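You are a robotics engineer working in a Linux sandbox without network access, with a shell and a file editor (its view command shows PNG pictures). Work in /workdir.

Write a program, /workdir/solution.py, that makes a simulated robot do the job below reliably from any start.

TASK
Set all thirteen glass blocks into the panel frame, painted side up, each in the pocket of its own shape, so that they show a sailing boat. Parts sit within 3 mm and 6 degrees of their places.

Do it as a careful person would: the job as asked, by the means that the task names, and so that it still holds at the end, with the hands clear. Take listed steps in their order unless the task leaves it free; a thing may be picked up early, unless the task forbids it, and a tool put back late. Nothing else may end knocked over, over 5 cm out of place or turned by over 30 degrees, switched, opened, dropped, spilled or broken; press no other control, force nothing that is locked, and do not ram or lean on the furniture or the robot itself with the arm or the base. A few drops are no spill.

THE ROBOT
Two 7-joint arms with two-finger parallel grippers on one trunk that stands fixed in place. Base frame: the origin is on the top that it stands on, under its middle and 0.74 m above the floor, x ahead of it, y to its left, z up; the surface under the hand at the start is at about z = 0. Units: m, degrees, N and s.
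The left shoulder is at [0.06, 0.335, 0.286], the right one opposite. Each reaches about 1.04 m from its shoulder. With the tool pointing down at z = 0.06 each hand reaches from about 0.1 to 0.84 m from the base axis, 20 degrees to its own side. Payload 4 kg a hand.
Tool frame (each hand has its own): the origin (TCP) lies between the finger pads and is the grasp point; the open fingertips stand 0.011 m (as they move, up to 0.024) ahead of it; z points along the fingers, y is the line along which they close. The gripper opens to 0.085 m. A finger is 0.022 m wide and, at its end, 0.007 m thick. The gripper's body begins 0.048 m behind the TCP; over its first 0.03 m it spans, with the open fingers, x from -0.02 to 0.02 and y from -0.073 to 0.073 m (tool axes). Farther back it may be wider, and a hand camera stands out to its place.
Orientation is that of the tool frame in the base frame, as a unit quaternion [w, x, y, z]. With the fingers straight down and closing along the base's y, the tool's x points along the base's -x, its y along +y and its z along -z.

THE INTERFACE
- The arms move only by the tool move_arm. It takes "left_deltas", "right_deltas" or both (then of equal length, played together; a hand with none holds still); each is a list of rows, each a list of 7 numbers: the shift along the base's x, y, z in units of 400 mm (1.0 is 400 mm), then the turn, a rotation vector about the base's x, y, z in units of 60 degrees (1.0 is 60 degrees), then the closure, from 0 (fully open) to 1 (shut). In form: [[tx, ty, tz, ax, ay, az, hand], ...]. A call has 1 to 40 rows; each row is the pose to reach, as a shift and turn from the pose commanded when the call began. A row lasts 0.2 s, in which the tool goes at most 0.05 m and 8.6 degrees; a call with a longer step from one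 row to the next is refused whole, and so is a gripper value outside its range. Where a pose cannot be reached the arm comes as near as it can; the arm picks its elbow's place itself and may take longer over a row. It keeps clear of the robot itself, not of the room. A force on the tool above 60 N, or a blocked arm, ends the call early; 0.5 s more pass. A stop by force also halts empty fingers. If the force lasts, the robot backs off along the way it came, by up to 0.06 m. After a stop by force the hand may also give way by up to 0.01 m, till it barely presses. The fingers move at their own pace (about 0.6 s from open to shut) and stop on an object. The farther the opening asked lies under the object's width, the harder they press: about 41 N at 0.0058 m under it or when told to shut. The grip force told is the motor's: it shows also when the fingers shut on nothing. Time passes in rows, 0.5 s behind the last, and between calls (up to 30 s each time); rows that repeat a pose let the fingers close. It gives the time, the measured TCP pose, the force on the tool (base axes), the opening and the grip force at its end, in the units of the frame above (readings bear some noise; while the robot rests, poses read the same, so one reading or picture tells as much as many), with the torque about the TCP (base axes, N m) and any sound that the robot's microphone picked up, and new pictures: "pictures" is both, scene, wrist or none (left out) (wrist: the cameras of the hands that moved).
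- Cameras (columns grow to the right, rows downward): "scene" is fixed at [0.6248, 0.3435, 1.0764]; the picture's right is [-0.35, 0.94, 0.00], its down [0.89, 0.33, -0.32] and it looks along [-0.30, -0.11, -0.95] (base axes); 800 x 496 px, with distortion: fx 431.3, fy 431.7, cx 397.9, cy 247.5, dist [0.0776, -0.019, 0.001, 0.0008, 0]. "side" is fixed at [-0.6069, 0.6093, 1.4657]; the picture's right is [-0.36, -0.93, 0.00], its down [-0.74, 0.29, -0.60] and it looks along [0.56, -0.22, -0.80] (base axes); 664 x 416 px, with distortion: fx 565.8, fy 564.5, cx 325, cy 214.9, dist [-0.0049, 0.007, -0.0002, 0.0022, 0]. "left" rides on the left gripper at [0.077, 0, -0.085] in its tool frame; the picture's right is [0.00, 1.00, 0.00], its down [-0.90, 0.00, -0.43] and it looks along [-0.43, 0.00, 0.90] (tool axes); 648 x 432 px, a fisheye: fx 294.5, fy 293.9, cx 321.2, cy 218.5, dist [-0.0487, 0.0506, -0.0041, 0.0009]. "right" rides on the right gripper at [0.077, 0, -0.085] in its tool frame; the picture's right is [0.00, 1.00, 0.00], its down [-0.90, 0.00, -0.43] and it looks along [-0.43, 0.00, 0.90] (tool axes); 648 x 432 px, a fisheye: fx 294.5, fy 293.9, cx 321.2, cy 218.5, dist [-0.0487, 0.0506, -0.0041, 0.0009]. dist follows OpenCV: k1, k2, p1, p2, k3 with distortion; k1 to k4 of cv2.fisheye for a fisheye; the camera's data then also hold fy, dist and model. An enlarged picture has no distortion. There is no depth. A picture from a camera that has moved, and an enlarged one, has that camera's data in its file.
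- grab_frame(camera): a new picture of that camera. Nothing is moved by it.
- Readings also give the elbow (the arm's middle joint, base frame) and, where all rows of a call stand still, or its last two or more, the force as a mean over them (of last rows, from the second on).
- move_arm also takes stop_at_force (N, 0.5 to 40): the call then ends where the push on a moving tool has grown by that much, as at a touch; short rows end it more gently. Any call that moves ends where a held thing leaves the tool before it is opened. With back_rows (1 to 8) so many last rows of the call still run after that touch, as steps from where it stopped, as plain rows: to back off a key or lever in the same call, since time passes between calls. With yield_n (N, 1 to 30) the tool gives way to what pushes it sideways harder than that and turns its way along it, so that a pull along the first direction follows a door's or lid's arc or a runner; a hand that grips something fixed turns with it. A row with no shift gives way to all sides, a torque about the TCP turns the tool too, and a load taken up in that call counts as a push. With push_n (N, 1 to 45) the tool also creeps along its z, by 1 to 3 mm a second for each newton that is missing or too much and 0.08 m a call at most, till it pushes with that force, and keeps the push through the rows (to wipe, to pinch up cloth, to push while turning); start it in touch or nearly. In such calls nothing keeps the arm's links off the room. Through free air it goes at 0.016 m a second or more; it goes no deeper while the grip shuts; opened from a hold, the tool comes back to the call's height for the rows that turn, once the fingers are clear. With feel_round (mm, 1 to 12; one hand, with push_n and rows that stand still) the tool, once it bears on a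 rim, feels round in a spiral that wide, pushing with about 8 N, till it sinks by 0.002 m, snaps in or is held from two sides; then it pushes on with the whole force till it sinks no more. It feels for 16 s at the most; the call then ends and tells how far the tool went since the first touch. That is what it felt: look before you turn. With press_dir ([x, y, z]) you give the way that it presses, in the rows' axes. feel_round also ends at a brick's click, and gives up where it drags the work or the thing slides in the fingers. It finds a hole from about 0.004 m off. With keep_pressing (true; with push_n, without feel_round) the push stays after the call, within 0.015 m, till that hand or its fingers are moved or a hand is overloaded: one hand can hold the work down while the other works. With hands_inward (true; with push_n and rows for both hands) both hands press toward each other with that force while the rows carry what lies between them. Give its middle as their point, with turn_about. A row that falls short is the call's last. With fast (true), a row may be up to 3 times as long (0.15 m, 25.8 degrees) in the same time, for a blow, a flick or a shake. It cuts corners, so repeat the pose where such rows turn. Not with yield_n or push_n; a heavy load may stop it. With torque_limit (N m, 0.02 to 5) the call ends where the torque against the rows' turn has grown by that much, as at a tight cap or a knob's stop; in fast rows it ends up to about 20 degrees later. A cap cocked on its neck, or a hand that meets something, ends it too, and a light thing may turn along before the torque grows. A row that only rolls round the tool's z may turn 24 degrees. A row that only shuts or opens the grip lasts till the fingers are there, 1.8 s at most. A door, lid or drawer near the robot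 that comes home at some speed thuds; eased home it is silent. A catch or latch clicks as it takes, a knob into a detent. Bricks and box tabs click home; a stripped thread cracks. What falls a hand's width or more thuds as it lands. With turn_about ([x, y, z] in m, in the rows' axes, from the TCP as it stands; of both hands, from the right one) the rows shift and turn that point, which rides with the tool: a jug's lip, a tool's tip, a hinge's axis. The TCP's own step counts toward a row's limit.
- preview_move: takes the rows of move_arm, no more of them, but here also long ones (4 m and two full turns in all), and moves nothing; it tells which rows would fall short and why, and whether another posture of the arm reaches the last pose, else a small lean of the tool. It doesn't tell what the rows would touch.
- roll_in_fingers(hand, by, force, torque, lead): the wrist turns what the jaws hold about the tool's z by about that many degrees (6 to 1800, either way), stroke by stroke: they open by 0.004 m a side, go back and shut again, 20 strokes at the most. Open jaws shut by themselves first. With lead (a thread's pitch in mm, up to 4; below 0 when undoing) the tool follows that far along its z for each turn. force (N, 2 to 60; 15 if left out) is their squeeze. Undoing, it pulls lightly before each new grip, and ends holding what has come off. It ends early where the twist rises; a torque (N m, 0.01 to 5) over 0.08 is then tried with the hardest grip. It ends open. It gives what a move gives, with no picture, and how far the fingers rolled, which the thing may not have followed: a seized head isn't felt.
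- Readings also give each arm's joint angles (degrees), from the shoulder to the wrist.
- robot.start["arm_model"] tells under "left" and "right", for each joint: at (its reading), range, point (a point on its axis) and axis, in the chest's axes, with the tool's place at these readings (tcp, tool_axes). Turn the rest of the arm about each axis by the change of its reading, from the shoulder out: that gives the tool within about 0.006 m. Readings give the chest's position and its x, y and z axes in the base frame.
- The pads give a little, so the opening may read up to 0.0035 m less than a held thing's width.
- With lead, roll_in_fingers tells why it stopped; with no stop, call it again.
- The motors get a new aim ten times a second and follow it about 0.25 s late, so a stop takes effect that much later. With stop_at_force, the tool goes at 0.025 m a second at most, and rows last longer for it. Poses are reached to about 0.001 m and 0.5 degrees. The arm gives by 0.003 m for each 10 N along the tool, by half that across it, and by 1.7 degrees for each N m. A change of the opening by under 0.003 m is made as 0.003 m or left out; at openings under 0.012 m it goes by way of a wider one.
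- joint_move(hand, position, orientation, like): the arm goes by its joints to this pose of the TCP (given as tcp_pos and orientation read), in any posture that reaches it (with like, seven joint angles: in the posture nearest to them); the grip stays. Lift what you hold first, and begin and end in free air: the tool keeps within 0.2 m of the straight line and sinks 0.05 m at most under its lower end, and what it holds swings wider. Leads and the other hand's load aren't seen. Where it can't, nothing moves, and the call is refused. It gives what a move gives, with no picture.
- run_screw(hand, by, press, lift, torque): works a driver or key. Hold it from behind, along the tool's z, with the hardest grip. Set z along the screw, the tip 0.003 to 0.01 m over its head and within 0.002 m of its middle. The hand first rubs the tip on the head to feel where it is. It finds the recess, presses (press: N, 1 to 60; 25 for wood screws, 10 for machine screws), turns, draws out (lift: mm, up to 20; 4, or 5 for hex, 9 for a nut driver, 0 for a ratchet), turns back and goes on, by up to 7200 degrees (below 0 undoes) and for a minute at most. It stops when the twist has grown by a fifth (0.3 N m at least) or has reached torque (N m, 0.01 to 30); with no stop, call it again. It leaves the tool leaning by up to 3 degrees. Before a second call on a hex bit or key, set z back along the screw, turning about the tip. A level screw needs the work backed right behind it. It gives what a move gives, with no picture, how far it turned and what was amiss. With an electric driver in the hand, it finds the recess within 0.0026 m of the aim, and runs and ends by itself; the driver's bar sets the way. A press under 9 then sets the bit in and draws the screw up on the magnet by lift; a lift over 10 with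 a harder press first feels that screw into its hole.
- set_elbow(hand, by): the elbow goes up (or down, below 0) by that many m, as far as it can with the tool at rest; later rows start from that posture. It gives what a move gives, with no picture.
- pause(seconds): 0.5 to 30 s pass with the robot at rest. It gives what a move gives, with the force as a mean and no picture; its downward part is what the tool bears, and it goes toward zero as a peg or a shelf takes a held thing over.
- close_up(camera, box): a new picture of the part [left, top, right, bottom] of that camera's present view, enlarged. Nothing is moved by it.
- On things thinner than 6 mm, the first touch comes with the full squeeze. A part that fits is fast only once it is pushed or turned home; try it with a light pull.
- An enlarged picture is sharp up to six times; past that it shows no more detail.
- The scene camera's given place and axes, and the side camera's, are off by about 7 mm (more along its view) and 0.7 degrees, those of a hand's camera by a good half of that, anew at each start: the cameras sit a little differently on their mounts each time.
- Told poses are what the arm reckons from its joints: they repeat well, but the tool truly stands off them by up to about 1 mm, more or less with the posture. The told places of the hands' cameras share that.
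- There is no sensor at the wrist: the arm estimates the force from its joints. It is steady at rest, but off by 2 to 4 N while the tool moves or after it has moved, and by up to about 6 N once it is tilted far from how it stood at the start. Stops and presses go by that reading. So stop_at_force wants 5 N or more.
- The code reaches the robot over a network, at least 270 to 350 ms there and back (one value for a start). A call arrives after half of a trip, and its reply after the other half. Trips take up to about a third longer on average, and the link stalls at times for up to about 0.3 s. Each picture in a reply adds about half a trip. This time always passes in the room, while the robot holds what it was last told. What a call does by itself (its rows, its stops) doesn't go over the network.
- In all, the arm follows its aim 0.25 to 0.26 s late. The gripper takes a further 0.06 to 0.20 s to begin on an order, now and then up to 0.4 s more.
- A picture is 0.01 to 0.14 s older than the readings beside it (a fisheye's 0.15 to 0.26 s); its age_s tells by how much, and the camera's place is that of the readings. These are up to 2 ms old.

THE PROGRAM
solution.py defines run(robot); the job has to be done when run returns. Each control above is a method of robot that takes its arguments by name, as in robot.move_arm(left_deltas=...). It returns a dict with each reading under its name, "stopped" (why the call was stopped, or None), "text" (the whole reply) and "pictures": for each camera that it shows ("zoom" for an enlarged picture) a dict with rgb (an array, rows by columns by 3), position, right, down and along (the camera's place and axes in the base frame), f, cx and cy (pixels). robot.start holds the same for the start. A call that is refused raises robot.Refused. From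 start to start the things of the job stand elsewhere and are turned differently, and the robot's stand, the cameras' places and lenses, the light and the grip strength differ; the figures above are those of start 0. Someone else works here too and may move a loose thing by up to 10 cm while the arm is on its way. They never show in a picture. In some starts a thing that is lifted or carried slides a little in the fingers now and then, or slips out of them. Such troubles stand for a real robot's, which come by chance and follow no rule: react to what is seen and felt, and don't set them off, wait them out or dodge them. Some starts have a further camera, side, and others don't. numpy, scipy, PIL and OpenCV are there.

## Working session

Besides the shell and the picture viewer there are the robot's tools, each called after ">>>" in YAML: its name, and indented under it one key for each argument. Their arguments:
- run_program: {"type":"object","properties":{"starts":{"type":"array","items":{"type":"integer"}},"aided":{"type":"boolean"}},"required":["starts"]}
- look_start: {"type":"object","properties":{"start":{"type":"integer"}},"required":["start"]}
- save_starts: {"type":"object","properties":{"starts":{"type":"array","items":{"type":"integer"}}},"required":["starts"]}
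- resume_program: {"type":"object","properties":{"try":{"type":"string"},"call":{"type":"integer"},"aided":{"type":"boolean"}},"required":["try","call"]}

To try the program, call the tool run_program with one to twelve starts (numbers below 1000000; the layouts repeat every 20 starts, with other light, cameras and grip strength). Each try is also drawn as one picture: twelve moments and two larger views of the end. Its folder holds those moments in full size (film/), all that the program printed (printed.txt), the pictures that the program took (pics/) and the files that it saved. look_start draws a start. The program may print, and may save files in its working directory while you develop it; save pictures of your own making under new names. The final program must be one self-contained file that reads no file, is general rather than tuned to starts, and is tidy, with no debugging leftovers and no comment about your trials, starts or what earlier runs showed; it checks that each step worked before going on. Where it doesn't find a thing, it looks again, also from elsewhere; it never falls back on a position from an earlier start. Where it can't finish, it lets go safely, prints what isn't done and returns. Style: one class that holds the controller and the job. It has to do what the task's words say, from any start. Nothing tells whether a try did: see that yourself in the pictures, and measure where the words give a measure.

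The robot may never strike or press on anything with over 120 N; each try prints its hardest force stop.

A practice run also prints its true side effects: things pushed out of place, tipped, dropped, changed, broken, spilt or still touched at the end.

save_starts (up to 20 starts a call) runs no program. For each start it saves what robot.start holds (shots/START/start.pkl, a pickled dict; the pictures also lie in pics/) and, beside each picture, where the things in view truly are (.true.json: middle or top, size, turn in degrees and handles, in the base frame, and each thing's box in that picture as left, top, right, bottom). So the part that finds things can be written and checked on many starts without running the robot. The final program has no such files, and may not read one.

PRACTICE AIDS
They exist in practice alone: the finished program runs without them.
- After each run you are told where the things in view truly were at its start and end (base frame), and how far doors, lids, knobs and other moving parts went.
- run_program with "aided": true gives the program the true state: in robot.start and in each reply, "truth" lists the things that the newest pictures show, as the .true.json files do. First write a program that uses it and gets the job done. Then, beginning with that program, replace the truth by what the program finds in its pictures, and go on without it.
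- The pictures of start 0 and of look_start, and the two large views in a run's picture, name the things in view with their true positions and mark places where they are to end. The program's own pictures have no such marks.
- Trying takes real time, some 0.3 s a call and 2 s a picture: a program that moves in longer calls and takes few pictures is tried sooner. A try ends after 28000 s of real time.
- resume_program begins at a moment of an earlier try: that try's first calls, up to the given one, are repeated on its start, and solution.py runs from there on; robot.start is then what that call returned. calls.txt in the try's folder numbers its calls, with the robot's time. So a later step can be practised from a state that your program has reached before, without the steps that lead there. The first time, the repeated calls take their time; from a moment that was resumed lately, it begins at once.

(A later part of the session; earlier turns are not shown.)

View /workdir/runs/003_start17/pics/002_right.png

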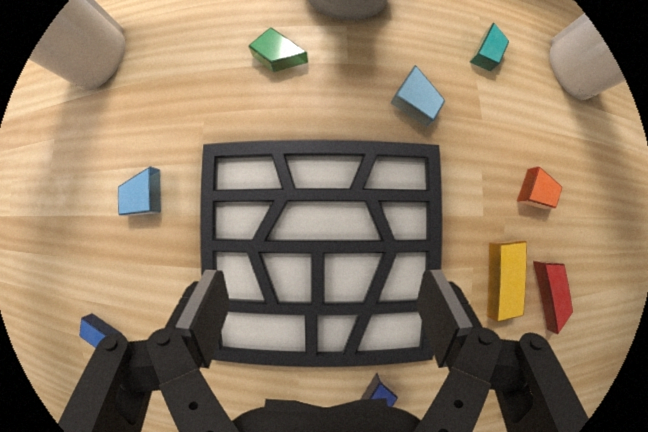

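View /workdir/runs/003_start17/pics/003_zoom.png

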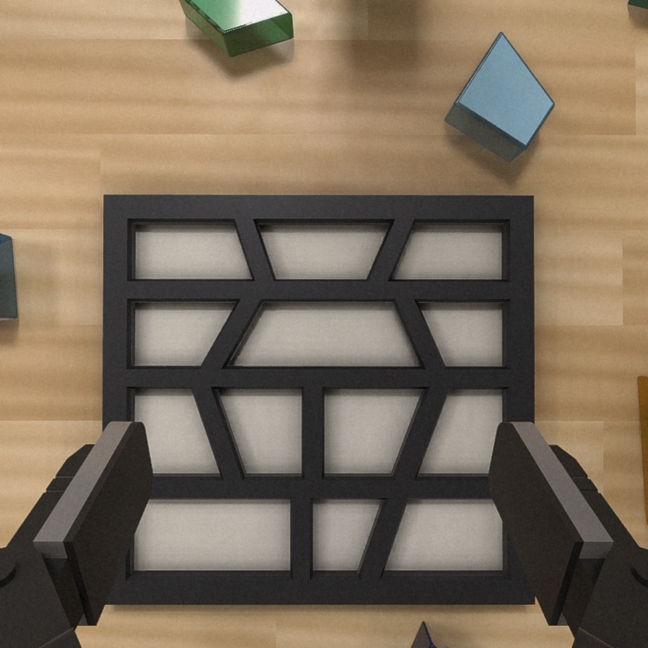

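View /workdir/runs/003_start17/pics/005_zoom.png

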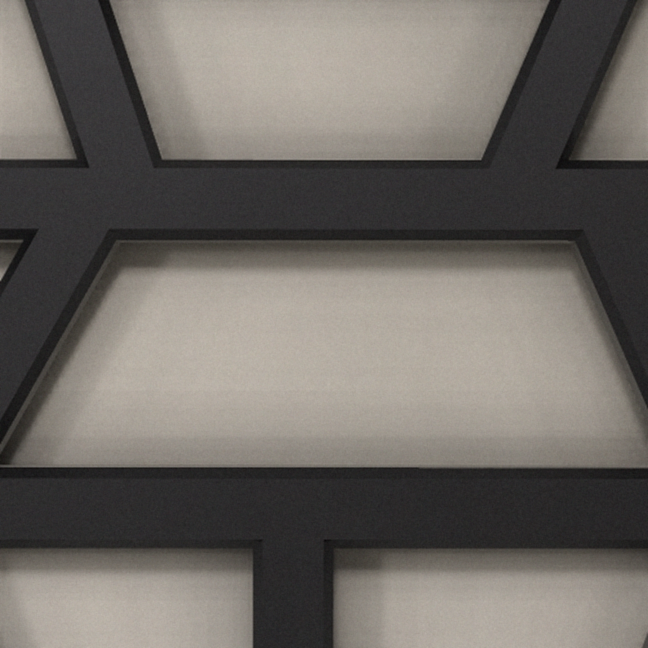

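View /workdir/runs/003_start17/pics/012_zoom.png

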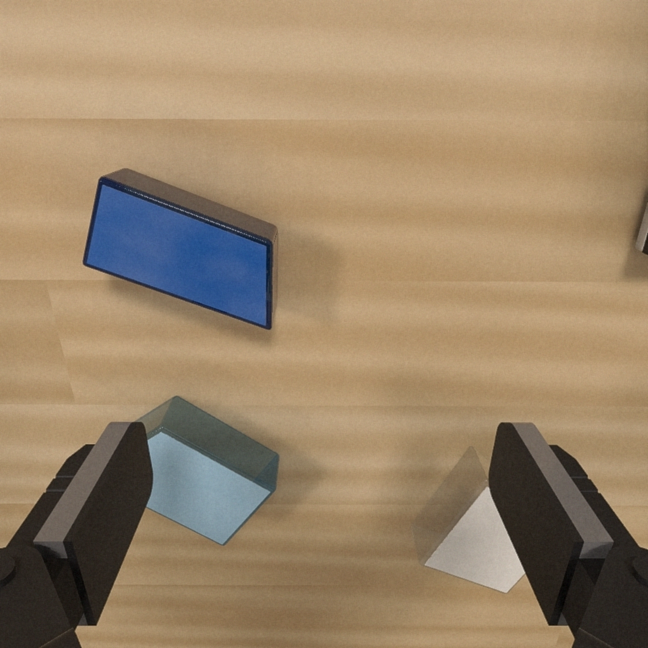

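View /workdir/runs/003_start17/pics/015_right.png

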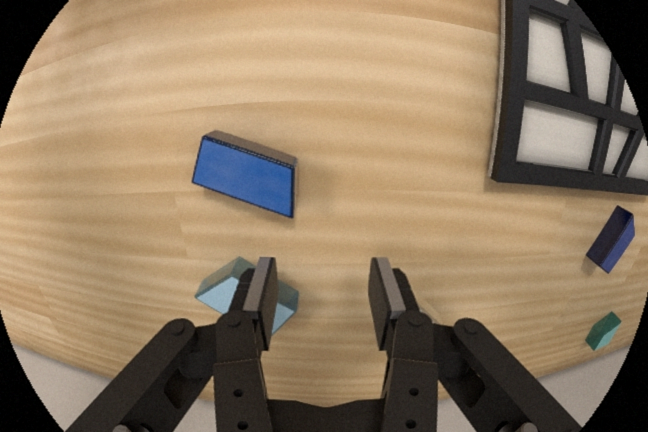

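```bash
cd /workdir; mkdir -p dev; cat > dev/common.py <<'EOF'
import pickle,json,glob,numpy as np
NAMES={(0.059,0.029):'navy',(0.069,0.029):'teal',(0.062,0.029):'blue',(0.045,0.033):'aqua',(0.101,0.033):'red',(0.054,0.033):'green',(0.052,0.045):'white',(0.044,0.045):'orange',(0.064,0.039):'pale',(0.036,0.039):'cream',(0.083,0.039):'yellow',(0.046,0.045):'sky',(0.226,0.214):'frame'}
def load(s):
    d=pickle.load(open(f'/workdir/shots/{s}/start.pkl','rb'))
    best=[]
    th={}
    for f in sorted(glob.glob(f'/workdir/shots/{s}/pics/*.true.json'),key=lambda f:-len(json.load(open(f))['things'])):
        for t in json.load(open(f))['things']:
            th.setdefault((t['name'],tuple(t['centre'])),t)
    out={}
    for t in th.values():
        n=NAMES[tuple(t['size'][:2])]
        if n=='sky': n='skyA' if 'skyA' not in out else 'skyB'
        out[n]=t
    return d,out
EOF
cd dev; python3 -c "
from common import *
import matplotlib
" 2>&1; python3 -c "
from common import *
for s in range(20):
    d,th=load(s)
    o=[]
    for n,t in th.items():
        c=np.array(t['centre'][:2]); dl=np.linalg.norm(c-[0.06,0.33]); dr=np.linalg.norm(c-[0.06,-0.33]); dp=np.linalg.norm(c)
        if n=='frame' or min(dl,dr)<0.26 or dp<0.14 or min(dl,dr)>0.62: o.append(f'{n}({c[0]:.3f},{c[1]:.3f}) y{t[\"yaw\"]:.0f} L{dl:.2f} R{dr:.2f} P{dp:.2f}')
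    cs=np.array([t['centre'][:2] for n,t in th.items() if n!='frame']); D=np.linalg.norm(cs[:,None]-cs[None],axis=2)+np.eye(13)
    print(s,'mind %.3f'%D.min(),' | '.join(o))
"; python3 -c "import mujoco" ; pip list 2>/dev/null
```

```text
Traceback (most recent call last):
  File "<string>", line 3, in <module>
    import matplotlib
ModuleNotFoundError: No module named 'matplotlib'
0 mind 0.114 frame(0.417,0.171) y-134 L0.39 R0.62 P0.45 | red(0.670,0.065) y-114 L0.67 R0.73 P0.67 | green(0.146,0.202) y149 L0.15 R0.54 P0.25 | cream(0.743,0.275) y-58 L0.69 R0.91 P0.79
1 mind 0.076 frame(0.310,0.070) y-90 L0.36 R0.47 P0.32 | blue(0.195,-0.121) y8 L0.47 R0.25 P0.23 | aqua(0.178,0.471) y171 L0.18 R0.81 P0.50 | orange(0.083,0.105) y-10 L0.23 R0.44 P0.13 | skyB(0.069,-0.115) y-125 L0.45 R0.22 P0.13
2 mind 0.105 frame(0.320,-0.015) y-89 L0.43 R0.41 P0.32 | teal(0.025,0.243) y-8 L0.09 R0.57 P0.24 | skyA(0.275,0.305) y-18 L0.22 R0.67 P0.41 | white(0.181,-0.266) y-112 L0.61 R0.14 P0.32 | orange(0.216,0.187) y-52 L0.21 R0.54 P0.29 | skyB(0.160,-0.144) y-117 L0.48 R0.21 P0.22 | cream(0.117,0.085) y93 L0.25 R0.42 P0.14
3 mind 0.073 frame(0.310,0.070) y-90 L0.36 R0.47 P0.32 | teal(0.105,-0.004) y79 L0.34 R0.33 P0.11 | green(0.160,-0.110) y-131 L0.45 R0.24 P0.19 | skyA(0.123,0.091) y20 L0.25 R0.43 P0.15 | pale(0.241,-0.233) y95 L0.59 R0.21 P0.34 | yellow(0.200,0.308) y105 L0.14 R0.65 P0.37
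4 mind 0.092 frame(0.493,0.014) y-97 L0.54 R0.55 P0.49 | aqua(0.054,0.141) y-117 L0.19 R0.47 P0.15 | white(0.141,-0.184) y153 L0.52 R0.17 P0.23 | yellow(0.209,0.339) y-8 L0.15 R0.69 P0.40
5 mind 0.097 frame(0.206,-0.027) y-67 L0.39 R0.34 P0.21 | green(0.167,-0.236) y-152 L0.58 R0.14 P0.29 | skyA(0.263,0.319) y89 L0.20 R0.68 P0.41 | orange(0.068,0.179) y-116 L0.15 R0.51 P0.19
6 mind 0.073 frame(0.401,-0.017) y0 L0.49 R0.46 P0.40 | navy(0.127,-0.149) y73 L0.48 R0.19 P0.20 | blue(0.059,-0.230) y7 L0.56 R0.10 P0.24 | skyA(0.047,0.217) y18 L0.11 R0.55 P0.22 | white(0.246,-0.229) y-46 L0.59 R0.21 P0.34 | orange(0.138,0.122) y-74 L0.22 R0.46 P0.18 | pale(0.258,-0.314) y-34 L0.67 R0.20 P0.41 | cream(0.206,0.148) y-62 L0.23 R0.50 P0.25 | yellow(0.303,0.331) y25 L0.24 R0.70 P0.45
7 mind 0.093 frame(0.310,0.070) y-90 L0.36 R0.47 P0.32 | blue(0.135,-0.219) y17 L0.55 R0.13 P0.26 | aqua(0.192,0.403) y69 L0.15 R0.74 P0.45 | skyA(0.279,0.348) y39 L0.22 R0.71 P0.45 | orange(0.175,0.231) y-156 L0.15 R0.57 P0.29 | skyB(0.040,-0.141) y13 L0.47 R0.19 P0.15 | cream(0.306,0.259) y149 L0.26 R0.64 P0.40 | yellow(0.107,0.040) y6 L0.29 R0.37 P0.11
8 mind 0.091 frame(0.323,-0.126) y-91 L0.53 R0.33 P0.35 | teal(0.171,0.098) y-49 L0.26 R0.44 P0.20 | blue(0.249,-0.302) y-81 L0.66 R0.19 P0.39 | green(0.118,-0.219) y139 L0.55 R0.13 P0.25 | skyB(0.251,-0.393) y74 L0.75 R0.20 P0.47 | cream(0.222,0.226) y25 L0.19 R0.58 P0.32
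9 mind 0.068 frame(0.375,0.290) y-135 L0.32 R0.70 P0.47 | navy(0.184,0.188) y-64 L0.19 R0.53 P0.26 | blue(0.274,0.423) y-154 L0.23 R0.78 P0.50
10 mind 0.091 frame(0.426,0.277) y-129 L0.37 R0.71 P0.51 | skyA(0.252,0.350) y47 L0.19 R0.71 P0.43 | skyB(0.115,0.237) y-61 L0.11 R0.57 P0.26 | pale(0.248,0.200) y-136 L0.23 R0.56 P0.32 | yellow(0.741,0.297) y-147 L0.68 R0.93 P0.80
11 mind 0.078 frame(0.310,-0.030) y-90 L0.44 R0.39 P0.31 | skyA(0.047,0.236) y-106 L0.09 R0.57 P0.24 | skyB(0.027,-0.244) y3 L0.57 R0.09 P0.25 | cream(0.244,0.243) y-10 L0.20 R0.60 P0.34
12 mind 0.089 frame(0.382,0.287) y-138 L0.32 R0.70 P0.48 | blue(0.105,0.228) y-135 L0.11 R0.56 P0.25 | red(0.681,0.254) y63 L0.63 R0.85 P0.73 | pale(0.216,0.133) y-85 L0.25 R0.49 P0.25 | yellow(0.731,0.542) y4 L0.70 R1.10 P0.91
13 mind 0.098 frame(0.350,0.096) y-136 L0.37 R0.52 P0.36 | navy(0.085,-0.083) y-49 L0.41 R0.25 P0.12 | teal(0.158,0.170) y106 L0.19 R0.51 P0.23 | aqua(0.688,0.053) y180 L0.69 R0.74 P0.69 | red(0.705,0.255) y147 L0.65 R0.87 P0.75 | green(0.288,-0.265) y165 L0.64 R0.24 P0.39
14 mind 0.073 frame(0.432,0.446) y55 L0.39 R0.86 P0.62 | teal(0.731,0.374) y99 L0.67 R0.97 P0.82 | orange(0.676,0.663) y-93 L0.70 R1.17 P0.95 | pale(0.212,0.396) y-173 L0.17 R0.74 P0.45 | cream(0.762,0.278) y-81 L0.70 R0.93 P0.81 | yellow(0.816,0.534) y-154 L0.78 R1.15 P0.98
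15 mind 0.083 frame(0.413,0.328) y-48 L0.35 R0.75 P0.53 | blue(0.251,0.194) y-42 L0.23 R0.56 P0.32 | red(0.784,0.197) y-42 L0.74 R0.90 P0.81 | skyA(0.655,0.591) y-145 L0.65 R1.10 P0.88 | orange(0.841,0.413) y-132 L0.79 R1.08 P0.94 | cream(0.708,0.257) y64 L0.65 R0.87 P0.75 | yellow(0.692,0.492) y56 L0.65 R1.04 P0.85
16 mind 0.091 frame(0.330,-0.061) y-87 L0.48 R0.38 P0.34 | teal(0.101,0.158) y-86 L0.18 R0.49 P0.19 | blue(0.107,-0.216) y-161 L0.55 R0.12 P0.24 | red(0.289,0.239) y126 L0.25 R0.61 P0.38 | green(0.159,-0.141) y-68 L0.48 R0.21 P0.21 | white(0.233,-0.248) y73 L0.60 R0.19 P0.34 | orange(0.117,-0.007) y-21 L0.34 R0.33 P0.12
17 mind 0.083 frame(0.310,-0.030) y-90 L0.44 R0.39 P0.31 | teal(0.071,0.172) y-33 L0.16 R0.50 P0.19 | green(0.105,-0.074) y-133 L0.41 R0.26 P0.13 | orange(0.246,0.216) y-29 L0.22 R0.58 P0.33 | skyB(0.247,-0.220) y5 L0.58 R0.22 P0.33
18 mind 0.070 frame(0.310,0.140) y99 L0.31 R0.53 P0.34 | teal(0.217,0.333) y-45 L0.16 R0.68 P0.40 | green(0.195,-0.129) y-76 L0.48 R0.24 P0.23 | skyA(0.099,0.487) y41 L0.16 R0.82 P0.50 | skyB(0.123,0.022) y116 L0.31 R0.36 P0.12
19 mind 0.093 frame(0.433,0.205) y-134 L0.39 R0.65 P0.48 | blue(0.128,0.148) y-59 L0.19 R0.48 P0.20 | aqua(0.720,0.306) y-150 L0.66 R0.92 P0.78 | red(0.810,0.258) y69 L0.75 R0.95 P0.85
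```

```bash
cd /workdir; cat > dev/xlib.py <<'EOF'
import numpy as np, pickle, time, cv2
from scipy.spatial.transform import Rotation as Rot
DOWN=Rot.from_quat([0,1,0,0])
CAM=np.array([0.077,0,-0.085])
def ori(yaw=0,pitch=0,roll=0):
    return Rot.from_euler('z',yaw,degrees=True)*Rot.from_euler('y',pitch,degrees=True)*Rot.from_euler('x',roll,degrees=True)*DOWN
def project(p,X):
    X=np.atleast_2d(X)-p['position']; c=np.c_[X@p['right'],X@p['down'],X@p['along']]
    K=np.array([[p['f'],0,p['cx']],[0,p.get('fy',p['f']),p['cy']],[0,0,1.]])
    if p.get('model')=='fisheye':
        return cv2.fisheye.projectPoints(c[None],np.zeros(3),np.zeros(3),K,np.array(p['dist'],float))[0].reshape(-1,2)
    return cv2.projectPoints(c,np.zeros(3),np.zeros(3),K,np.array(p.get('dist',np.zeros(5)),float))[0].reshape(-1,2)
class X:
    def __init__(s,robot):
        s.r=robot; st=robot.start; s.log=[]; s.last=st; s.pics=dict(st['pictures'])
        s.cur={h:(np.array(st[h+'_tcp_pos']), Rot.from_quat(np.roll(st[h+'_orientation'],-1))) for h in ('left','right')}
        s.grip={'left':0,'right':0}
    def rec(s,r,tag):
        r=dict(r); r['tag']=tag
        if 'left_tcp_pos' in r: s.last=r
        else: r['state']={k:v for k,v in s.last.items() if k!='pictures'}
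        s.pics.update(r.get('pictures',{})); s.log.append(r); return r
    def go(s,h,p,R,grip=None,pic=None,tag='',step=0.04,**kw):
        if grip is not None: s.grip[h]=grip
        p0,R0=s.cur[h]
        d=np.array(p)-p0; rv=(R*R0.inv()).as_rotvec()
        n=int(max(np.linalg.norm(d)/step,np.degrees(np.linalg.norm(rv))/8))+1
        rows=[[*(d*(i+1)/n/0.4),*(np.degrees(rv)*(i+1)/n/60),s.grip[h]] for i in range(n)]
        rows+=[rows[-1]]*3
        if pic: kw['pictures']=pic
        r=s.r.move_arm(**{h+'_deltas':[[float(x) for x in q] for q in rows]},**kw)
        s.cur[h]=(np.array(p),R)
        e=np.linalg.norm(np.array(r[h+'_tcp_pos'])-p)
        print(tag,h,np.round(p,3),'err %.4f'%e,r['stopped'],r[h+'_joint angles'],r[h+'_contact_force'],r[h+'_width'])
        if e>0.003 or r['stopped']:
            print(r['text'][:400]); s.cur[h]=(np.array(r[h+'_tcp_pos']), Rot.from_quat(np.roll(r[h+'_orientation'],-1)))
        return s.rec(r,tag)
    def aim(s,h,target,dist,R,**kw):
        along=R.apply([-0.43,0,0.903]); c=np.array(target)-along*dist
        return s.go(h,c-R.apply(CAM),R,**kw)
    def zoom(s,cam,pts,tag='',m=4):
        uv=project(s.pics[cam],np.array(pts,float)); H,W=s.pics[cam]['rgb'].shape[:2]
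        box=[int(max(0,uv[:,0].min()-m)),int(max(0,uv[:,1].min()-m)),int(min(W,uv[:,0].max()+m)),int(min(H,uv[:,1].max()+m))]
        r=s.r.close_up(camera=cam,box=box); r=dict(r); r['cam']=cam; r['box']=box
        return s.rec(r,tag)
    def save(s): pickle.dump(s.log,open('log.pkl','wb'))
def sq(c,r,z=0.015): return [[c[0]+a*r,c[1]+b*r,z] for a in(-1,0,1) for b in(-1,0,1)]
EOF
cat dev/xlib.py > solution.py; cat >> solution.py <<'EOF'
def run(robot):
    x=X(robot); F=np.array([0.31,-0.03,0.015])
    x.go('left',[0.35,0.36,0.3],ori(0))
    for k,(yaw,pitch,roll,dist) in enumerate([(0,25.5,0,0.3),(0,0,0,0.26),(50,0,0,0.26),(100,10,0,0.26),(150,20,0,0.28),(75,25.5,0,0.30),(0,25,20,0.28),(0,25,-20,0.28),(-40,10,0,0.26)]):
        x.aim('right',F+ori(yaw).apply([-0.02,0,0]),dist,ori(yaw,pitch,roll),pic='wrist',tag=f'view{k}')
        x.zoom('right',sq(F,0.125),f'frame{k}')
        if k in(0,2,5):
            for a in(-1,1):
                for b in(-1,1): x.zoom('right',sq(F+[a*.055,b*.055,0],0.062),f'quad{k}')
    for n,c in dict(blue=(0.416,-0.29),white=(0.534,-0.177),navy=(0.466,0.028),yellow=(0.339,0.168)).items():
        for yaw,pitch in((0,25.5),(0,-5),(60,-5)):
            if n=='yellow': x.go('left',[0.3,0.5,0.35],ori(0))
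            x.aim('right',[*c,0.022],0.19,ori(yaw,pitch),pic='wrist',tag=n)
            x.zoom('right',sq(c,0.05,0.022),n)
    x.go('right',[0.4,-0.1,0.25],ori(0))
    for rows in ([[0,0,0,0,0,3.0,0]],[[0,0,0,0,0,-3.0,0]],[[-0.9,0.25,-0.5,0,0,0,0]],[[1.5,0,-0.5,0,0,0,0]],[[-0.5,-0.5,0,0,0,0,0],[-0.6,-0.5,-0.55,0,0,0,0]],[[0.1,0,0,0,0,0,0]]):
        r=robot.preview_move(right_deltas=rows); print(rows,r)
    x.save()
EOF
```

```text
(no output)
```

>>> run_program:
  starts: [17]

```text
start 17: the program ran to its end; ended at 93 s after 65 calls; force stops 0; side effects: none; picture: runs/004_start17/film.png
truly, at the start (base frame, m): panel frame middle [0.31, -0.03, 0.008], turned -90.0 degrees; blue glass block middle [0.466, 0.028, 0.011], turned 156.0 degrees; teal glass block middle [0.071, 0.172, 0.011], turned -33.0 degrees; blue glass block middle [0.416, -0.29, 0.011], turned -111.0 degrees; teal glass block middle [0.607, 0.121, 0.011], turned -171.0 degrees; red glass block middle [0.361, 0.248, 0.011], turned -156.0 degrees; green glass block middle [0.105, -0.074, 0.011], turned -133.0 degrees; blue glass block middle [0.15, 0.07, 0.011], turned 147.0 degrees; white glass block middle [0.534, -0.177, 0.011], turned -25.0 degrees; orange glass block middle [0.246, 0.216, 0.011], turned -29.0 degrees; blue glass block middle [0.247, -0.22, 0.011], turned 5.0 degrees; blue glass block middle [0.504, -0.303, 0.011], turned -126.0 degrees; cream glass block middle [0.51, 0.223, 0.011], turned -30.0 degrees; yellow glass block middle [0.339, 0.168, 0.011], turned -177.0 degrees
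truly, at the end (base frame, m): panel frame middle [0.31, -0.03, 0.008], turned -90.0 degrees; blue glass block middle [0.466, 0.028, 0.011], turned 156.0 degrees; teal glass block middle [0.071, 0.172, 0.011], turned -33.0 degrees; blue glass block middle [0.416, -0.29, 0.011], turned -111.0 degrees; teal glass block middle [0.607, 0.121, 0.011], turned -171.0 degrees; red glass block middle [0.361, 0.248, 0.011], turned -156.0 degrees; green glass block middle [0.105, -0.074, 0.011], turned -133.0 degrees; blue glass block middle [0.15, 0.07, 0.011], turned 147.0 degrees; white glass block middle [0.534, -0.177, 0.011], turned -25.0 degrees; orange glass block middle [0.246, 0.216, 0.011], turned -29.0 degrees; blue glass block middle [0.247, -0.22, 0.011], turned 5.0 degrees; blue glass block middle [0.504, -0.303, 0.011], turned -126.0 degrees; cream glass block middle [0.51, 0.223, 0.011], turned -30.0 degrees; yellow glass block middle [0.339, 0.168, 0.011], turned -177.0 degrees
3.6, -48.8, 78.6, 46.8, 66.5, 84.4] [1.1, -0.2, -0.1] 0.0852
 left [0.3  0.5  0.35] err 0.0002 None [-100.1, 39.3, -114.4, 99.5, 35.6, 97.4, 165.1] [0.8, -0.7, -0.5] 0.0852
yellow right [0.333 0.157 0.108] err 0.0005 None [30.3, 57.9, -62.5, 83.1, 56.0, 67.4, 139.7] [2.6, 1.8, -0.2] 0.0852
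 right [ 0.4  -0.1   0.25] err 0.0005 None [-9.1, 32.0, -67.2, 95.5, 30.7, 73.6, 115.8] [1.8, 1.7, 0.5] 0.0852
[[0, 0, 0, 0, 0, 3.0, 0]] {'stopped': None, 'text': 'right hand would fall short: row 1 (row 1: joint 6, 7 at its end (1 is at the shoulder); short by 0.001 m and 82.0 degrees; another posture of the arm reaches the last pose)', 'right hand would fall short': 'row 1 (row 1: joint 6, 7 at its end (1 is at the shoulder); short by 0.001 m and 82.0 degrees; another posture of the arm reaches the last pose)', 'pictures': {}}
[[0, 0, 0, 0, 0, -3.0, 0]] {'stopped': None, 'text': 'every row is in reach', 'every row is in reach': '', 'pictures': {}}
[[-0.9, 0.25, -0.5, 0, 0, 0, 0]] {'stopped': None, 'text': "right hand would fall short: row 1 (row 1: the arm would meet the robot's body; short by 0.065 m and 0.0 degrees; no clear posture reaches the last pose from here)", 'right hand would fall short': "row 1 (row 1: the arm would meet the robot's body; short by 0.065 m and 0.0 degrees; no clear posture reaches the last pose from here)", 'pictures': {}}
[[1.5, 0, -0.5, 0, 0, 0, 0]] {'stopped': None, 'text': 'right hand would fall short: row 1 (row 1: joint 4 at its end (1 is at the shoulder); short by 0.273 m and 0.0 degrees; no clear posture reaches the last pose from here)', 'right hand would fall short': 'row 1 (row 1: joint 4 at its end (1 is at the shoulder); short by 0.273 m and 0.0 degrees; no clear posture reaches the last pose from here)', 'pictures': {}}
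[[-0.5, -0.5, 0, 0, 0, 0, 0], [-0.6, -0.5, -0.55, 0, 0, 0, 0]] {'stopped': None, 'text': "right hand would fall short: row 2 (row 2: the arm would meet the robot's body; short by 0.19 m and 0.0 degrees; no clear posture reaches the last pose from here; it does with the tool turned by [-21.0, 21.0, 0.0] degrees about the base axes)", 'right hand would fall short': "row 2 (row 2: the arm would meet the robot's body; short by 0.19 m and 0.0 degrees; no clear posture reaches the last pose from here; it does with the tool turned by [-21.0, 21.0, 0.0] degrees about the base axes)", 'pictures': {}}
[[0.1, 0, 0, 0, 0, 0, 0]] {'stopped': None, 'text': 'every row is in reach', 'every row is in reach': '', 'pictures': {}}
```

```bash
cd /workdir; ls runs; cat runs/004_start17/printed.txt | cut -c1-900
```

```text
002_start17
003_start17
004_start17
 left [0.35 0.36 0.3 ] err 0.0001 None [-87.6, 9.3, -89.6, 107.5, 9.7, 72.6, 175.2] [-1.1, -1.5, 0.2] 0.0852
view0 right [ 0.363 -0.03   0.205] err 0.0003 None [13.6, 41.7, -38.0, 79.7, 5.8, 83.2, 130.6] [-0.3, -0.9, 1.1] 0.0852
view1 right [ 0.295 -0.03   0.165] err 0.0006 None [25.7, 24.3, -35.1, 110.1, 17.9, 51.1, 110.1] [1.2, 0.2, 1.4] 0.0852
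view2 right [ 0.3   -0.041  0.165] err 0.0004 None [15.4, 27.4, -48.1, 110.7, 25.6, 53.3, 153.8] [1.7, -0.1, 0.4] 0.0852
view3 right [ 0.308 -0.018  0.169] err 0.0006 None [14.2, 52.0, -78.5, 99.5, 52.1, 84.9, 175.3] [0.5, 0.3, 1.0] 0.0852
view4 right [ 0.278 -0.012  0.188] err 0.0172 None [22.6, 74.5, -106.8, 102.8, 70.9, 117.4, 175.4] [3.0, -0.8, 0.1] 0.0852
time_s: 22.7
left_tcp_pos: [0.35, 0.36, 0.3]
left_orientation: [0.001, 0.0, 1.0, 0.0]
left_contact_force: [-1.1, -1.6, 0.2]
left_moment: [0.16, -0.18, -0.13]
left_width: 0.0852
left_grip_force: 0.0
left_joint angles: [-87.7, 9.3, -89.6, 107.5, 9.7, 72.5, 175.2]
left_elbow: [0.0511, 0.3919, 0.7019]
right_tcp_pos: [0.2922, -0.0155, 0.1782]
right_orientation: [0.05, 0.88, -0.456, 0.122]
right_contact
view5 right [0.324 0.021 0.205] err 0.0007 None [28.6, 62.0, -76.6, 70.0, 50.0, 112.0, 158.5] [1.0, -1.1, 0.6] 0.0852
view6 right [ 0.357 -0.087  0.176] err 0.0007 None [-23.5, 58.4, -80.0, 100.8, 28.0, 67.0, 115.4] [0.2, -1.6, 0.9] 0.0852
view7 right [0.357 0.027 0.176] err 0.0008 None [26.9, 63.6, -59.8, 57.2, 33.8, 108.3, 108.6] [1.9, -1.4, 2.0] 0.0852
view8 right [ 0.319 -0.038  0.169] err 0.0006 None [-0.9, 37.0, -63.1, 107.2, 27.3, 56.0, 67.7] [1.8, -0.4, 0.3] 0.0852
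blue right [ 0.449 -0.29   0.102] err 0.0005 None [-28.1, 63.1, -66.3, 86.9, 41.3, 88.3, 135.7] [1.7, -0.9, 0.4] 0.0852
blue right [ 0.404 -0.29   0.108] err 0.0003 None [-41.2, 43.1, -72.3, 125.0, 59.4, 51.6, 112.7] [1.0, 0.9, -0.7] 0.0852
blue right [ 0.41  -0.301  0.108] err 0.0004 None [-48.5, 57.2, -85.2, 121.7, 63.5, 64.8, 172.7] [1.1, -0.1, 1.6] 0.0852
white right [ 0.567 -0.177  0.102] err 0.0474 stopped in row 9 (right hand): the arm was blocked (forearm on something outside); the commanded pose is now the measured one [-12.1, 65.3, -62.1, 69.3, 41.8, 91.3, 144.7] [1.1, 0.3, 1.1] 0.0852
time_s: 53.6
left_tcp_pos: [0.35, 0.36, 0.2999]
left_orientation: [0.001, 0.001, 1.0, 0.0]
left_contact_force: [-0.8, -0.5, -0.1]
left_moment: [-0.02, -0.1, -0.15]
left_width: 0.0852
left_grip_force: 0.0
left_joint angles: [-87.6, 9.4, -89.7, 107.5, 9.8, 72.5, 175.1]
left_elbow: [0.0509, 0.3929, 0.7019]
right_tcp_pos: [0.5258, -0.2002, 0.1051]
right_orientation: [-0.183, -0.082, 0.98, 0.005]
right
white right [ 0.522 -0.177  0.108] err 0.0005 None [-15.4, 49.9, -60.0, 98.5, 53.8, 59.5, 116.5] [1.8, 0.3, 0.2] 0.0852
white right [ 0.528 -0.188  0.108] err 0.0006 None [-23.8, 60.0, -74.5, 96.8, 61.2, 68.2, 175.2] [1.5, 0.5, 1.2] 0.0852
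navy right [0.499 0.028 0.102] err 0.0006 None [16.6, 72.9, -58.8, 43.2, 35.2, 98.5, 127.1] [2.5, -0.7, 0.2] 0.0852
navy right [0.454 0.028 0.108] err 0.0004 None [15.3, 51.7, -53.5, 87.7, 49.9, 63.0, 98.7] [0.8, -1.1, 1.5] 0.0852
navy right [0.46  0.017 0.108] err 0.0002 None [5.7, 58.4, -67.8, 89.5, 58.4, 66.9, 156.1] [1.4, -0.4, 0.9] 0.0852
 left [0.3  0.5  0.35] err 0.0003 None [-100.1, 39.3, -114.4, 99.5, 35.6, 97.4, 165.1] [0.9, -0.7, -0.4] 0.0852
yellow right [0.372 0.168 0.102] err 0.0005 None [32.2, 71.8, -57.2, 45.7, 29.9, 91.0, 111.8] [1.3, -0.3, 0.0] 0.0852
 left [0.3  0.5  0.35] err 0.0002 None [-100.1, 39.3, -114.4, 99.5, 35.6, 97.4, 165.1] [0.8, -0.8, -0.5] 0.0852
yellow right [0.327 0.168 0.108] err 0.0007 None [39.8, 53.6, -48.8, 78.6, 46.8, 66.5, 84.4] [1.1, -0.2, -0.1] 0.0852
 left [0.3  0.5  0.35] err 0.0002 None [-100.1, 39.3, -114.4, 99.5, 35.6, 97.4, 165.1] [0.8, -0.7, -0.5] 0.0852
yellow right [0.333 0.157 0.108] err 0.0005 None [30.3, 57.9, -62.5, 83.1, 56.0, 67.4, 139.7] [2.6, 1.8, -0.2] 0.0852
 right [ 0.4  -0.1   0.25] err 0.0005 None [-9.1, 32.0, -67.2, 95.5, 30.7, 73.6, 115.8] [1.8, 1.7, 0.5] 0.0852
[[0, 0, 0, 0, 0, 3.0, 0]] {'stopped': None, 'text': 'right hand would fall short: row 1 (row 1: joint 6, 7 at its end (1 is at the shoulder); short by 0.001 m and 82.0 degrees; another posture of the arm reaches the last pose)', 'right hand would fall short': 'row 1 (row 1: joint 6, 7 at its end (1 is at the shoulder); short by 0.001 m and 82.0 degrees; another posture of the arm reaches the last pose)', 'pictures': {}}
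[[0, 0, 0, 0, 0, -3.0, 0]] {'stopped': None, 'text': 'every row is in reach', 'every row is in reach': '', 'pictures': {}}
[[-0.9, 0.25, -0.5, 0, 0, 0, 0]] {'stopped': None, 'text': "right hand would fall short: row 1 (row 1: the arm would meet the robot's body; short by 0.065 m and 0.0 degrees; no clear posture reaches the last pose from here)", 'right hand would fall short': "row 1 (row 1: the arm would meet the robot's body; short by 0.065 m and 0.0 degrees; no clear posture reaches the last pose from here)", 'pictures': {}}
[[1.5, 0, -0.5, 0, 0, 0, 0]] {'stopped': None, 'text': 'right hand would fall short: row 1 (row 1: joint 4 at its end (1 is at the shoulder); short by 0.273 m and 0.0 degrees; no clear posture reaches the last pose from here)', 'right hand would fall short': 'row 1 (row 1: joint 4 at its end (1 is at the shoulder); short by 0.273 m and 0.0 degrees; no clear posture reaches the last pose from here)', 'pictures': {}}
[[-0.5, -0.5, 0, 0, 0, 0, 0], [-0.6, -0.5, -0.55, 0, 0, 0, 0]] {'stopped': None, 'text': "right hand would fall short: row 2 (row 2: the arm would meet the robot's body; short by 0.19 m and 0.0 degrees; no clear posture reaches the last pose from here; it does with the tool turned by [-21.0, 21.0, 0.0] degrees about the base axes)", 'right hand would fall short': "row 2 (row 2: the arm would meet the robot's body; short by 0.19 m and 0.0 degrees; no clear posture reaches the last pose from here; it does with the tool turned by [-21.0, 21.0, 0.0] degrees about the base axes)", 'pictures': {}}
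[[0.1, 0, 0, 0, 0, 0, 0]] {'stopped': None, 'text': 'every row is in reach', 'every row is in reach': '', 'pictures': {}}
```

```bash
cd /workdir/dev; cat > show.py <<'EOF'
import cv2,numpy as np
def sheet(ims,path,cols=3,size=None,rgb=True,labels=None):
    ims=[np.ascontiguousarray(i[...,::-1] if rgb and i.ndim==3 else i) for i in ims]
    ims=[cv2.cvtColor(i,cv2.COLOR_GRAY2BGR) if i.ndim==2 else i for i in ims]
    if size is None: size=(ims[0].shape[1],ims[0].shape[0])
    ims=[cv2.resize(i,size,interpolation=cv2.INTER_AREA if i.shape[1]>size[0] else cv2.INTER_CUBIC) for i in ims]
    if labels:
        for i,l in zip(ims,labels): cv2.putText(i,str(l),(3,14),0,0.45,(0,255,255),1)
    while len(ims)%cols: ims.append(np.zeros_like(ims[0]))
    cv2.imwrite(path,np.vstack([np.hstack(ims[k:k+cols]) for k in range(0,len(ims),cols)]))
EOF
python3 -c "
import pickle; from show import *
L=pickle.load(open('../runs/004_start17/log.pkl','rb'))
sheet([r['pictures']['zoom']['rgb'] for r in L if 'zoom' in r['pictures'] and r['tag'] in('blue','white','navy','yellow')],'/tmp/a.png',cols=4,size=(420,420))
sheet([r['pictures']['zoom']['rgb'] for r in L if 'zoom' in r['pictures'] and r['tag'] in('quad2','frame3','frame6')],'/tmp/b.png',cols=3,size=(560,560))
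for r in L:
  if 'zoom' in r['pictures']: print(r['tag'],r['box'],r['pictures']['zoom']['f'],r['text'][:30],end=' | ')
"
```

```text
frame0 [201, 81, 440, 319] 683.5 2.32 times; it has an f, cx an | quad0 [207, 87, 331, 209] 1340.5 4.55 times; it has an f, cx an | quad0 [309, 87, 434, 208] 1335.6 4.54 times; it has an f, cx an | quad0 [207, 186, 331, 312] 1380.0 4.69 times; it has an f, cx an | quad0 [309, 186, 433, 312] 1384.0 4.70 times; it has an f, cx an | frame1 [168, 43, 475, 309] 477.0 1.62 times; it has an f, cx an | frame2 [137, 0, 500, 340] 348.4 1.18 times; it has an f, cx an | quad2 [219, 0, 439, 211] 645.2 2.19 times; it has an f, cx an | quad2 [306, 103, 492, 287] 846.7 2.88 times; it has an f, cx an | quad2 [146, 85, 337, 275] 800.4 2.72 times; it has an f, cx an | quad2 [224, 181, 405, 334] 954.2 3.24 times; it has an f, cx an | frame3 [181, 37, 480, 331] 486.5 1.65 times; it has an f, cx an | frame4 [151, 18, 496, 361] 389.7 1.32 times; it has an f, cx an | frame5 [183, 64, 461, 340] 558.3 1.90 times; it has an f, cx an | quad5 [282, 71, 431, 210] 1107.2 3.76 times; it has an f, cx an | quad5 [308, 160, 453, 310] 1137.6 3.86 times; it has an f, cx an | quad5 [190, 90, 333, 237] 1115.7 3.79 times; it has an f, cx an | quad5 [209, 185, 360, 333] 1136.7 3.86 times; it has an f, cx an | frame6 [172, 73, 437, 350] 563.9 1.91 times; it has an f, cx an | frame7 [204, 73, 468, 350] 565.9 1.92 times; it has an f, cx an | frame8 [138, 0, 499, 357] 351.1 1.19 times; it has an f, cx an | blue [240, 139, 400, 298] 1126.1 3.82 times; it has an f, cx an | blue [230, 139, 408, 280] 1005.1 3.41 times; it has an f, cx an | blue [210, 107, 421, 297] 810.7 2.75 times; it has an f, cx an | white [261, 184, 434, 348] 976.1 3.31 times; it has an f, cx an | white [231, 138, 409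, 280] 1004.5 3.41 times; it has an f, cx an | white [211, 106, 423, 296] 806.2 2.74 times; it has an f, cx an | navy [241, 138, 401, 297] 1125.2 3.82 times; it has an f, cx an | navy [232, 139, 410, 281] 1005.1 3.41 times; it has an f, cx an | navy [211, 108, 422, 297] 812.1 2.76 times; it has an f, cx an | yellow [241, 138, 401, 298] 1123.5 3.81 times; it has an f, cx an | yellow [230, 139, 408, 280] 1005.1 3.41 times; it has an f, cx an | yellow [211, 108, 422, 297] 812.1 2.76 times; it has an f, cx an | 
```

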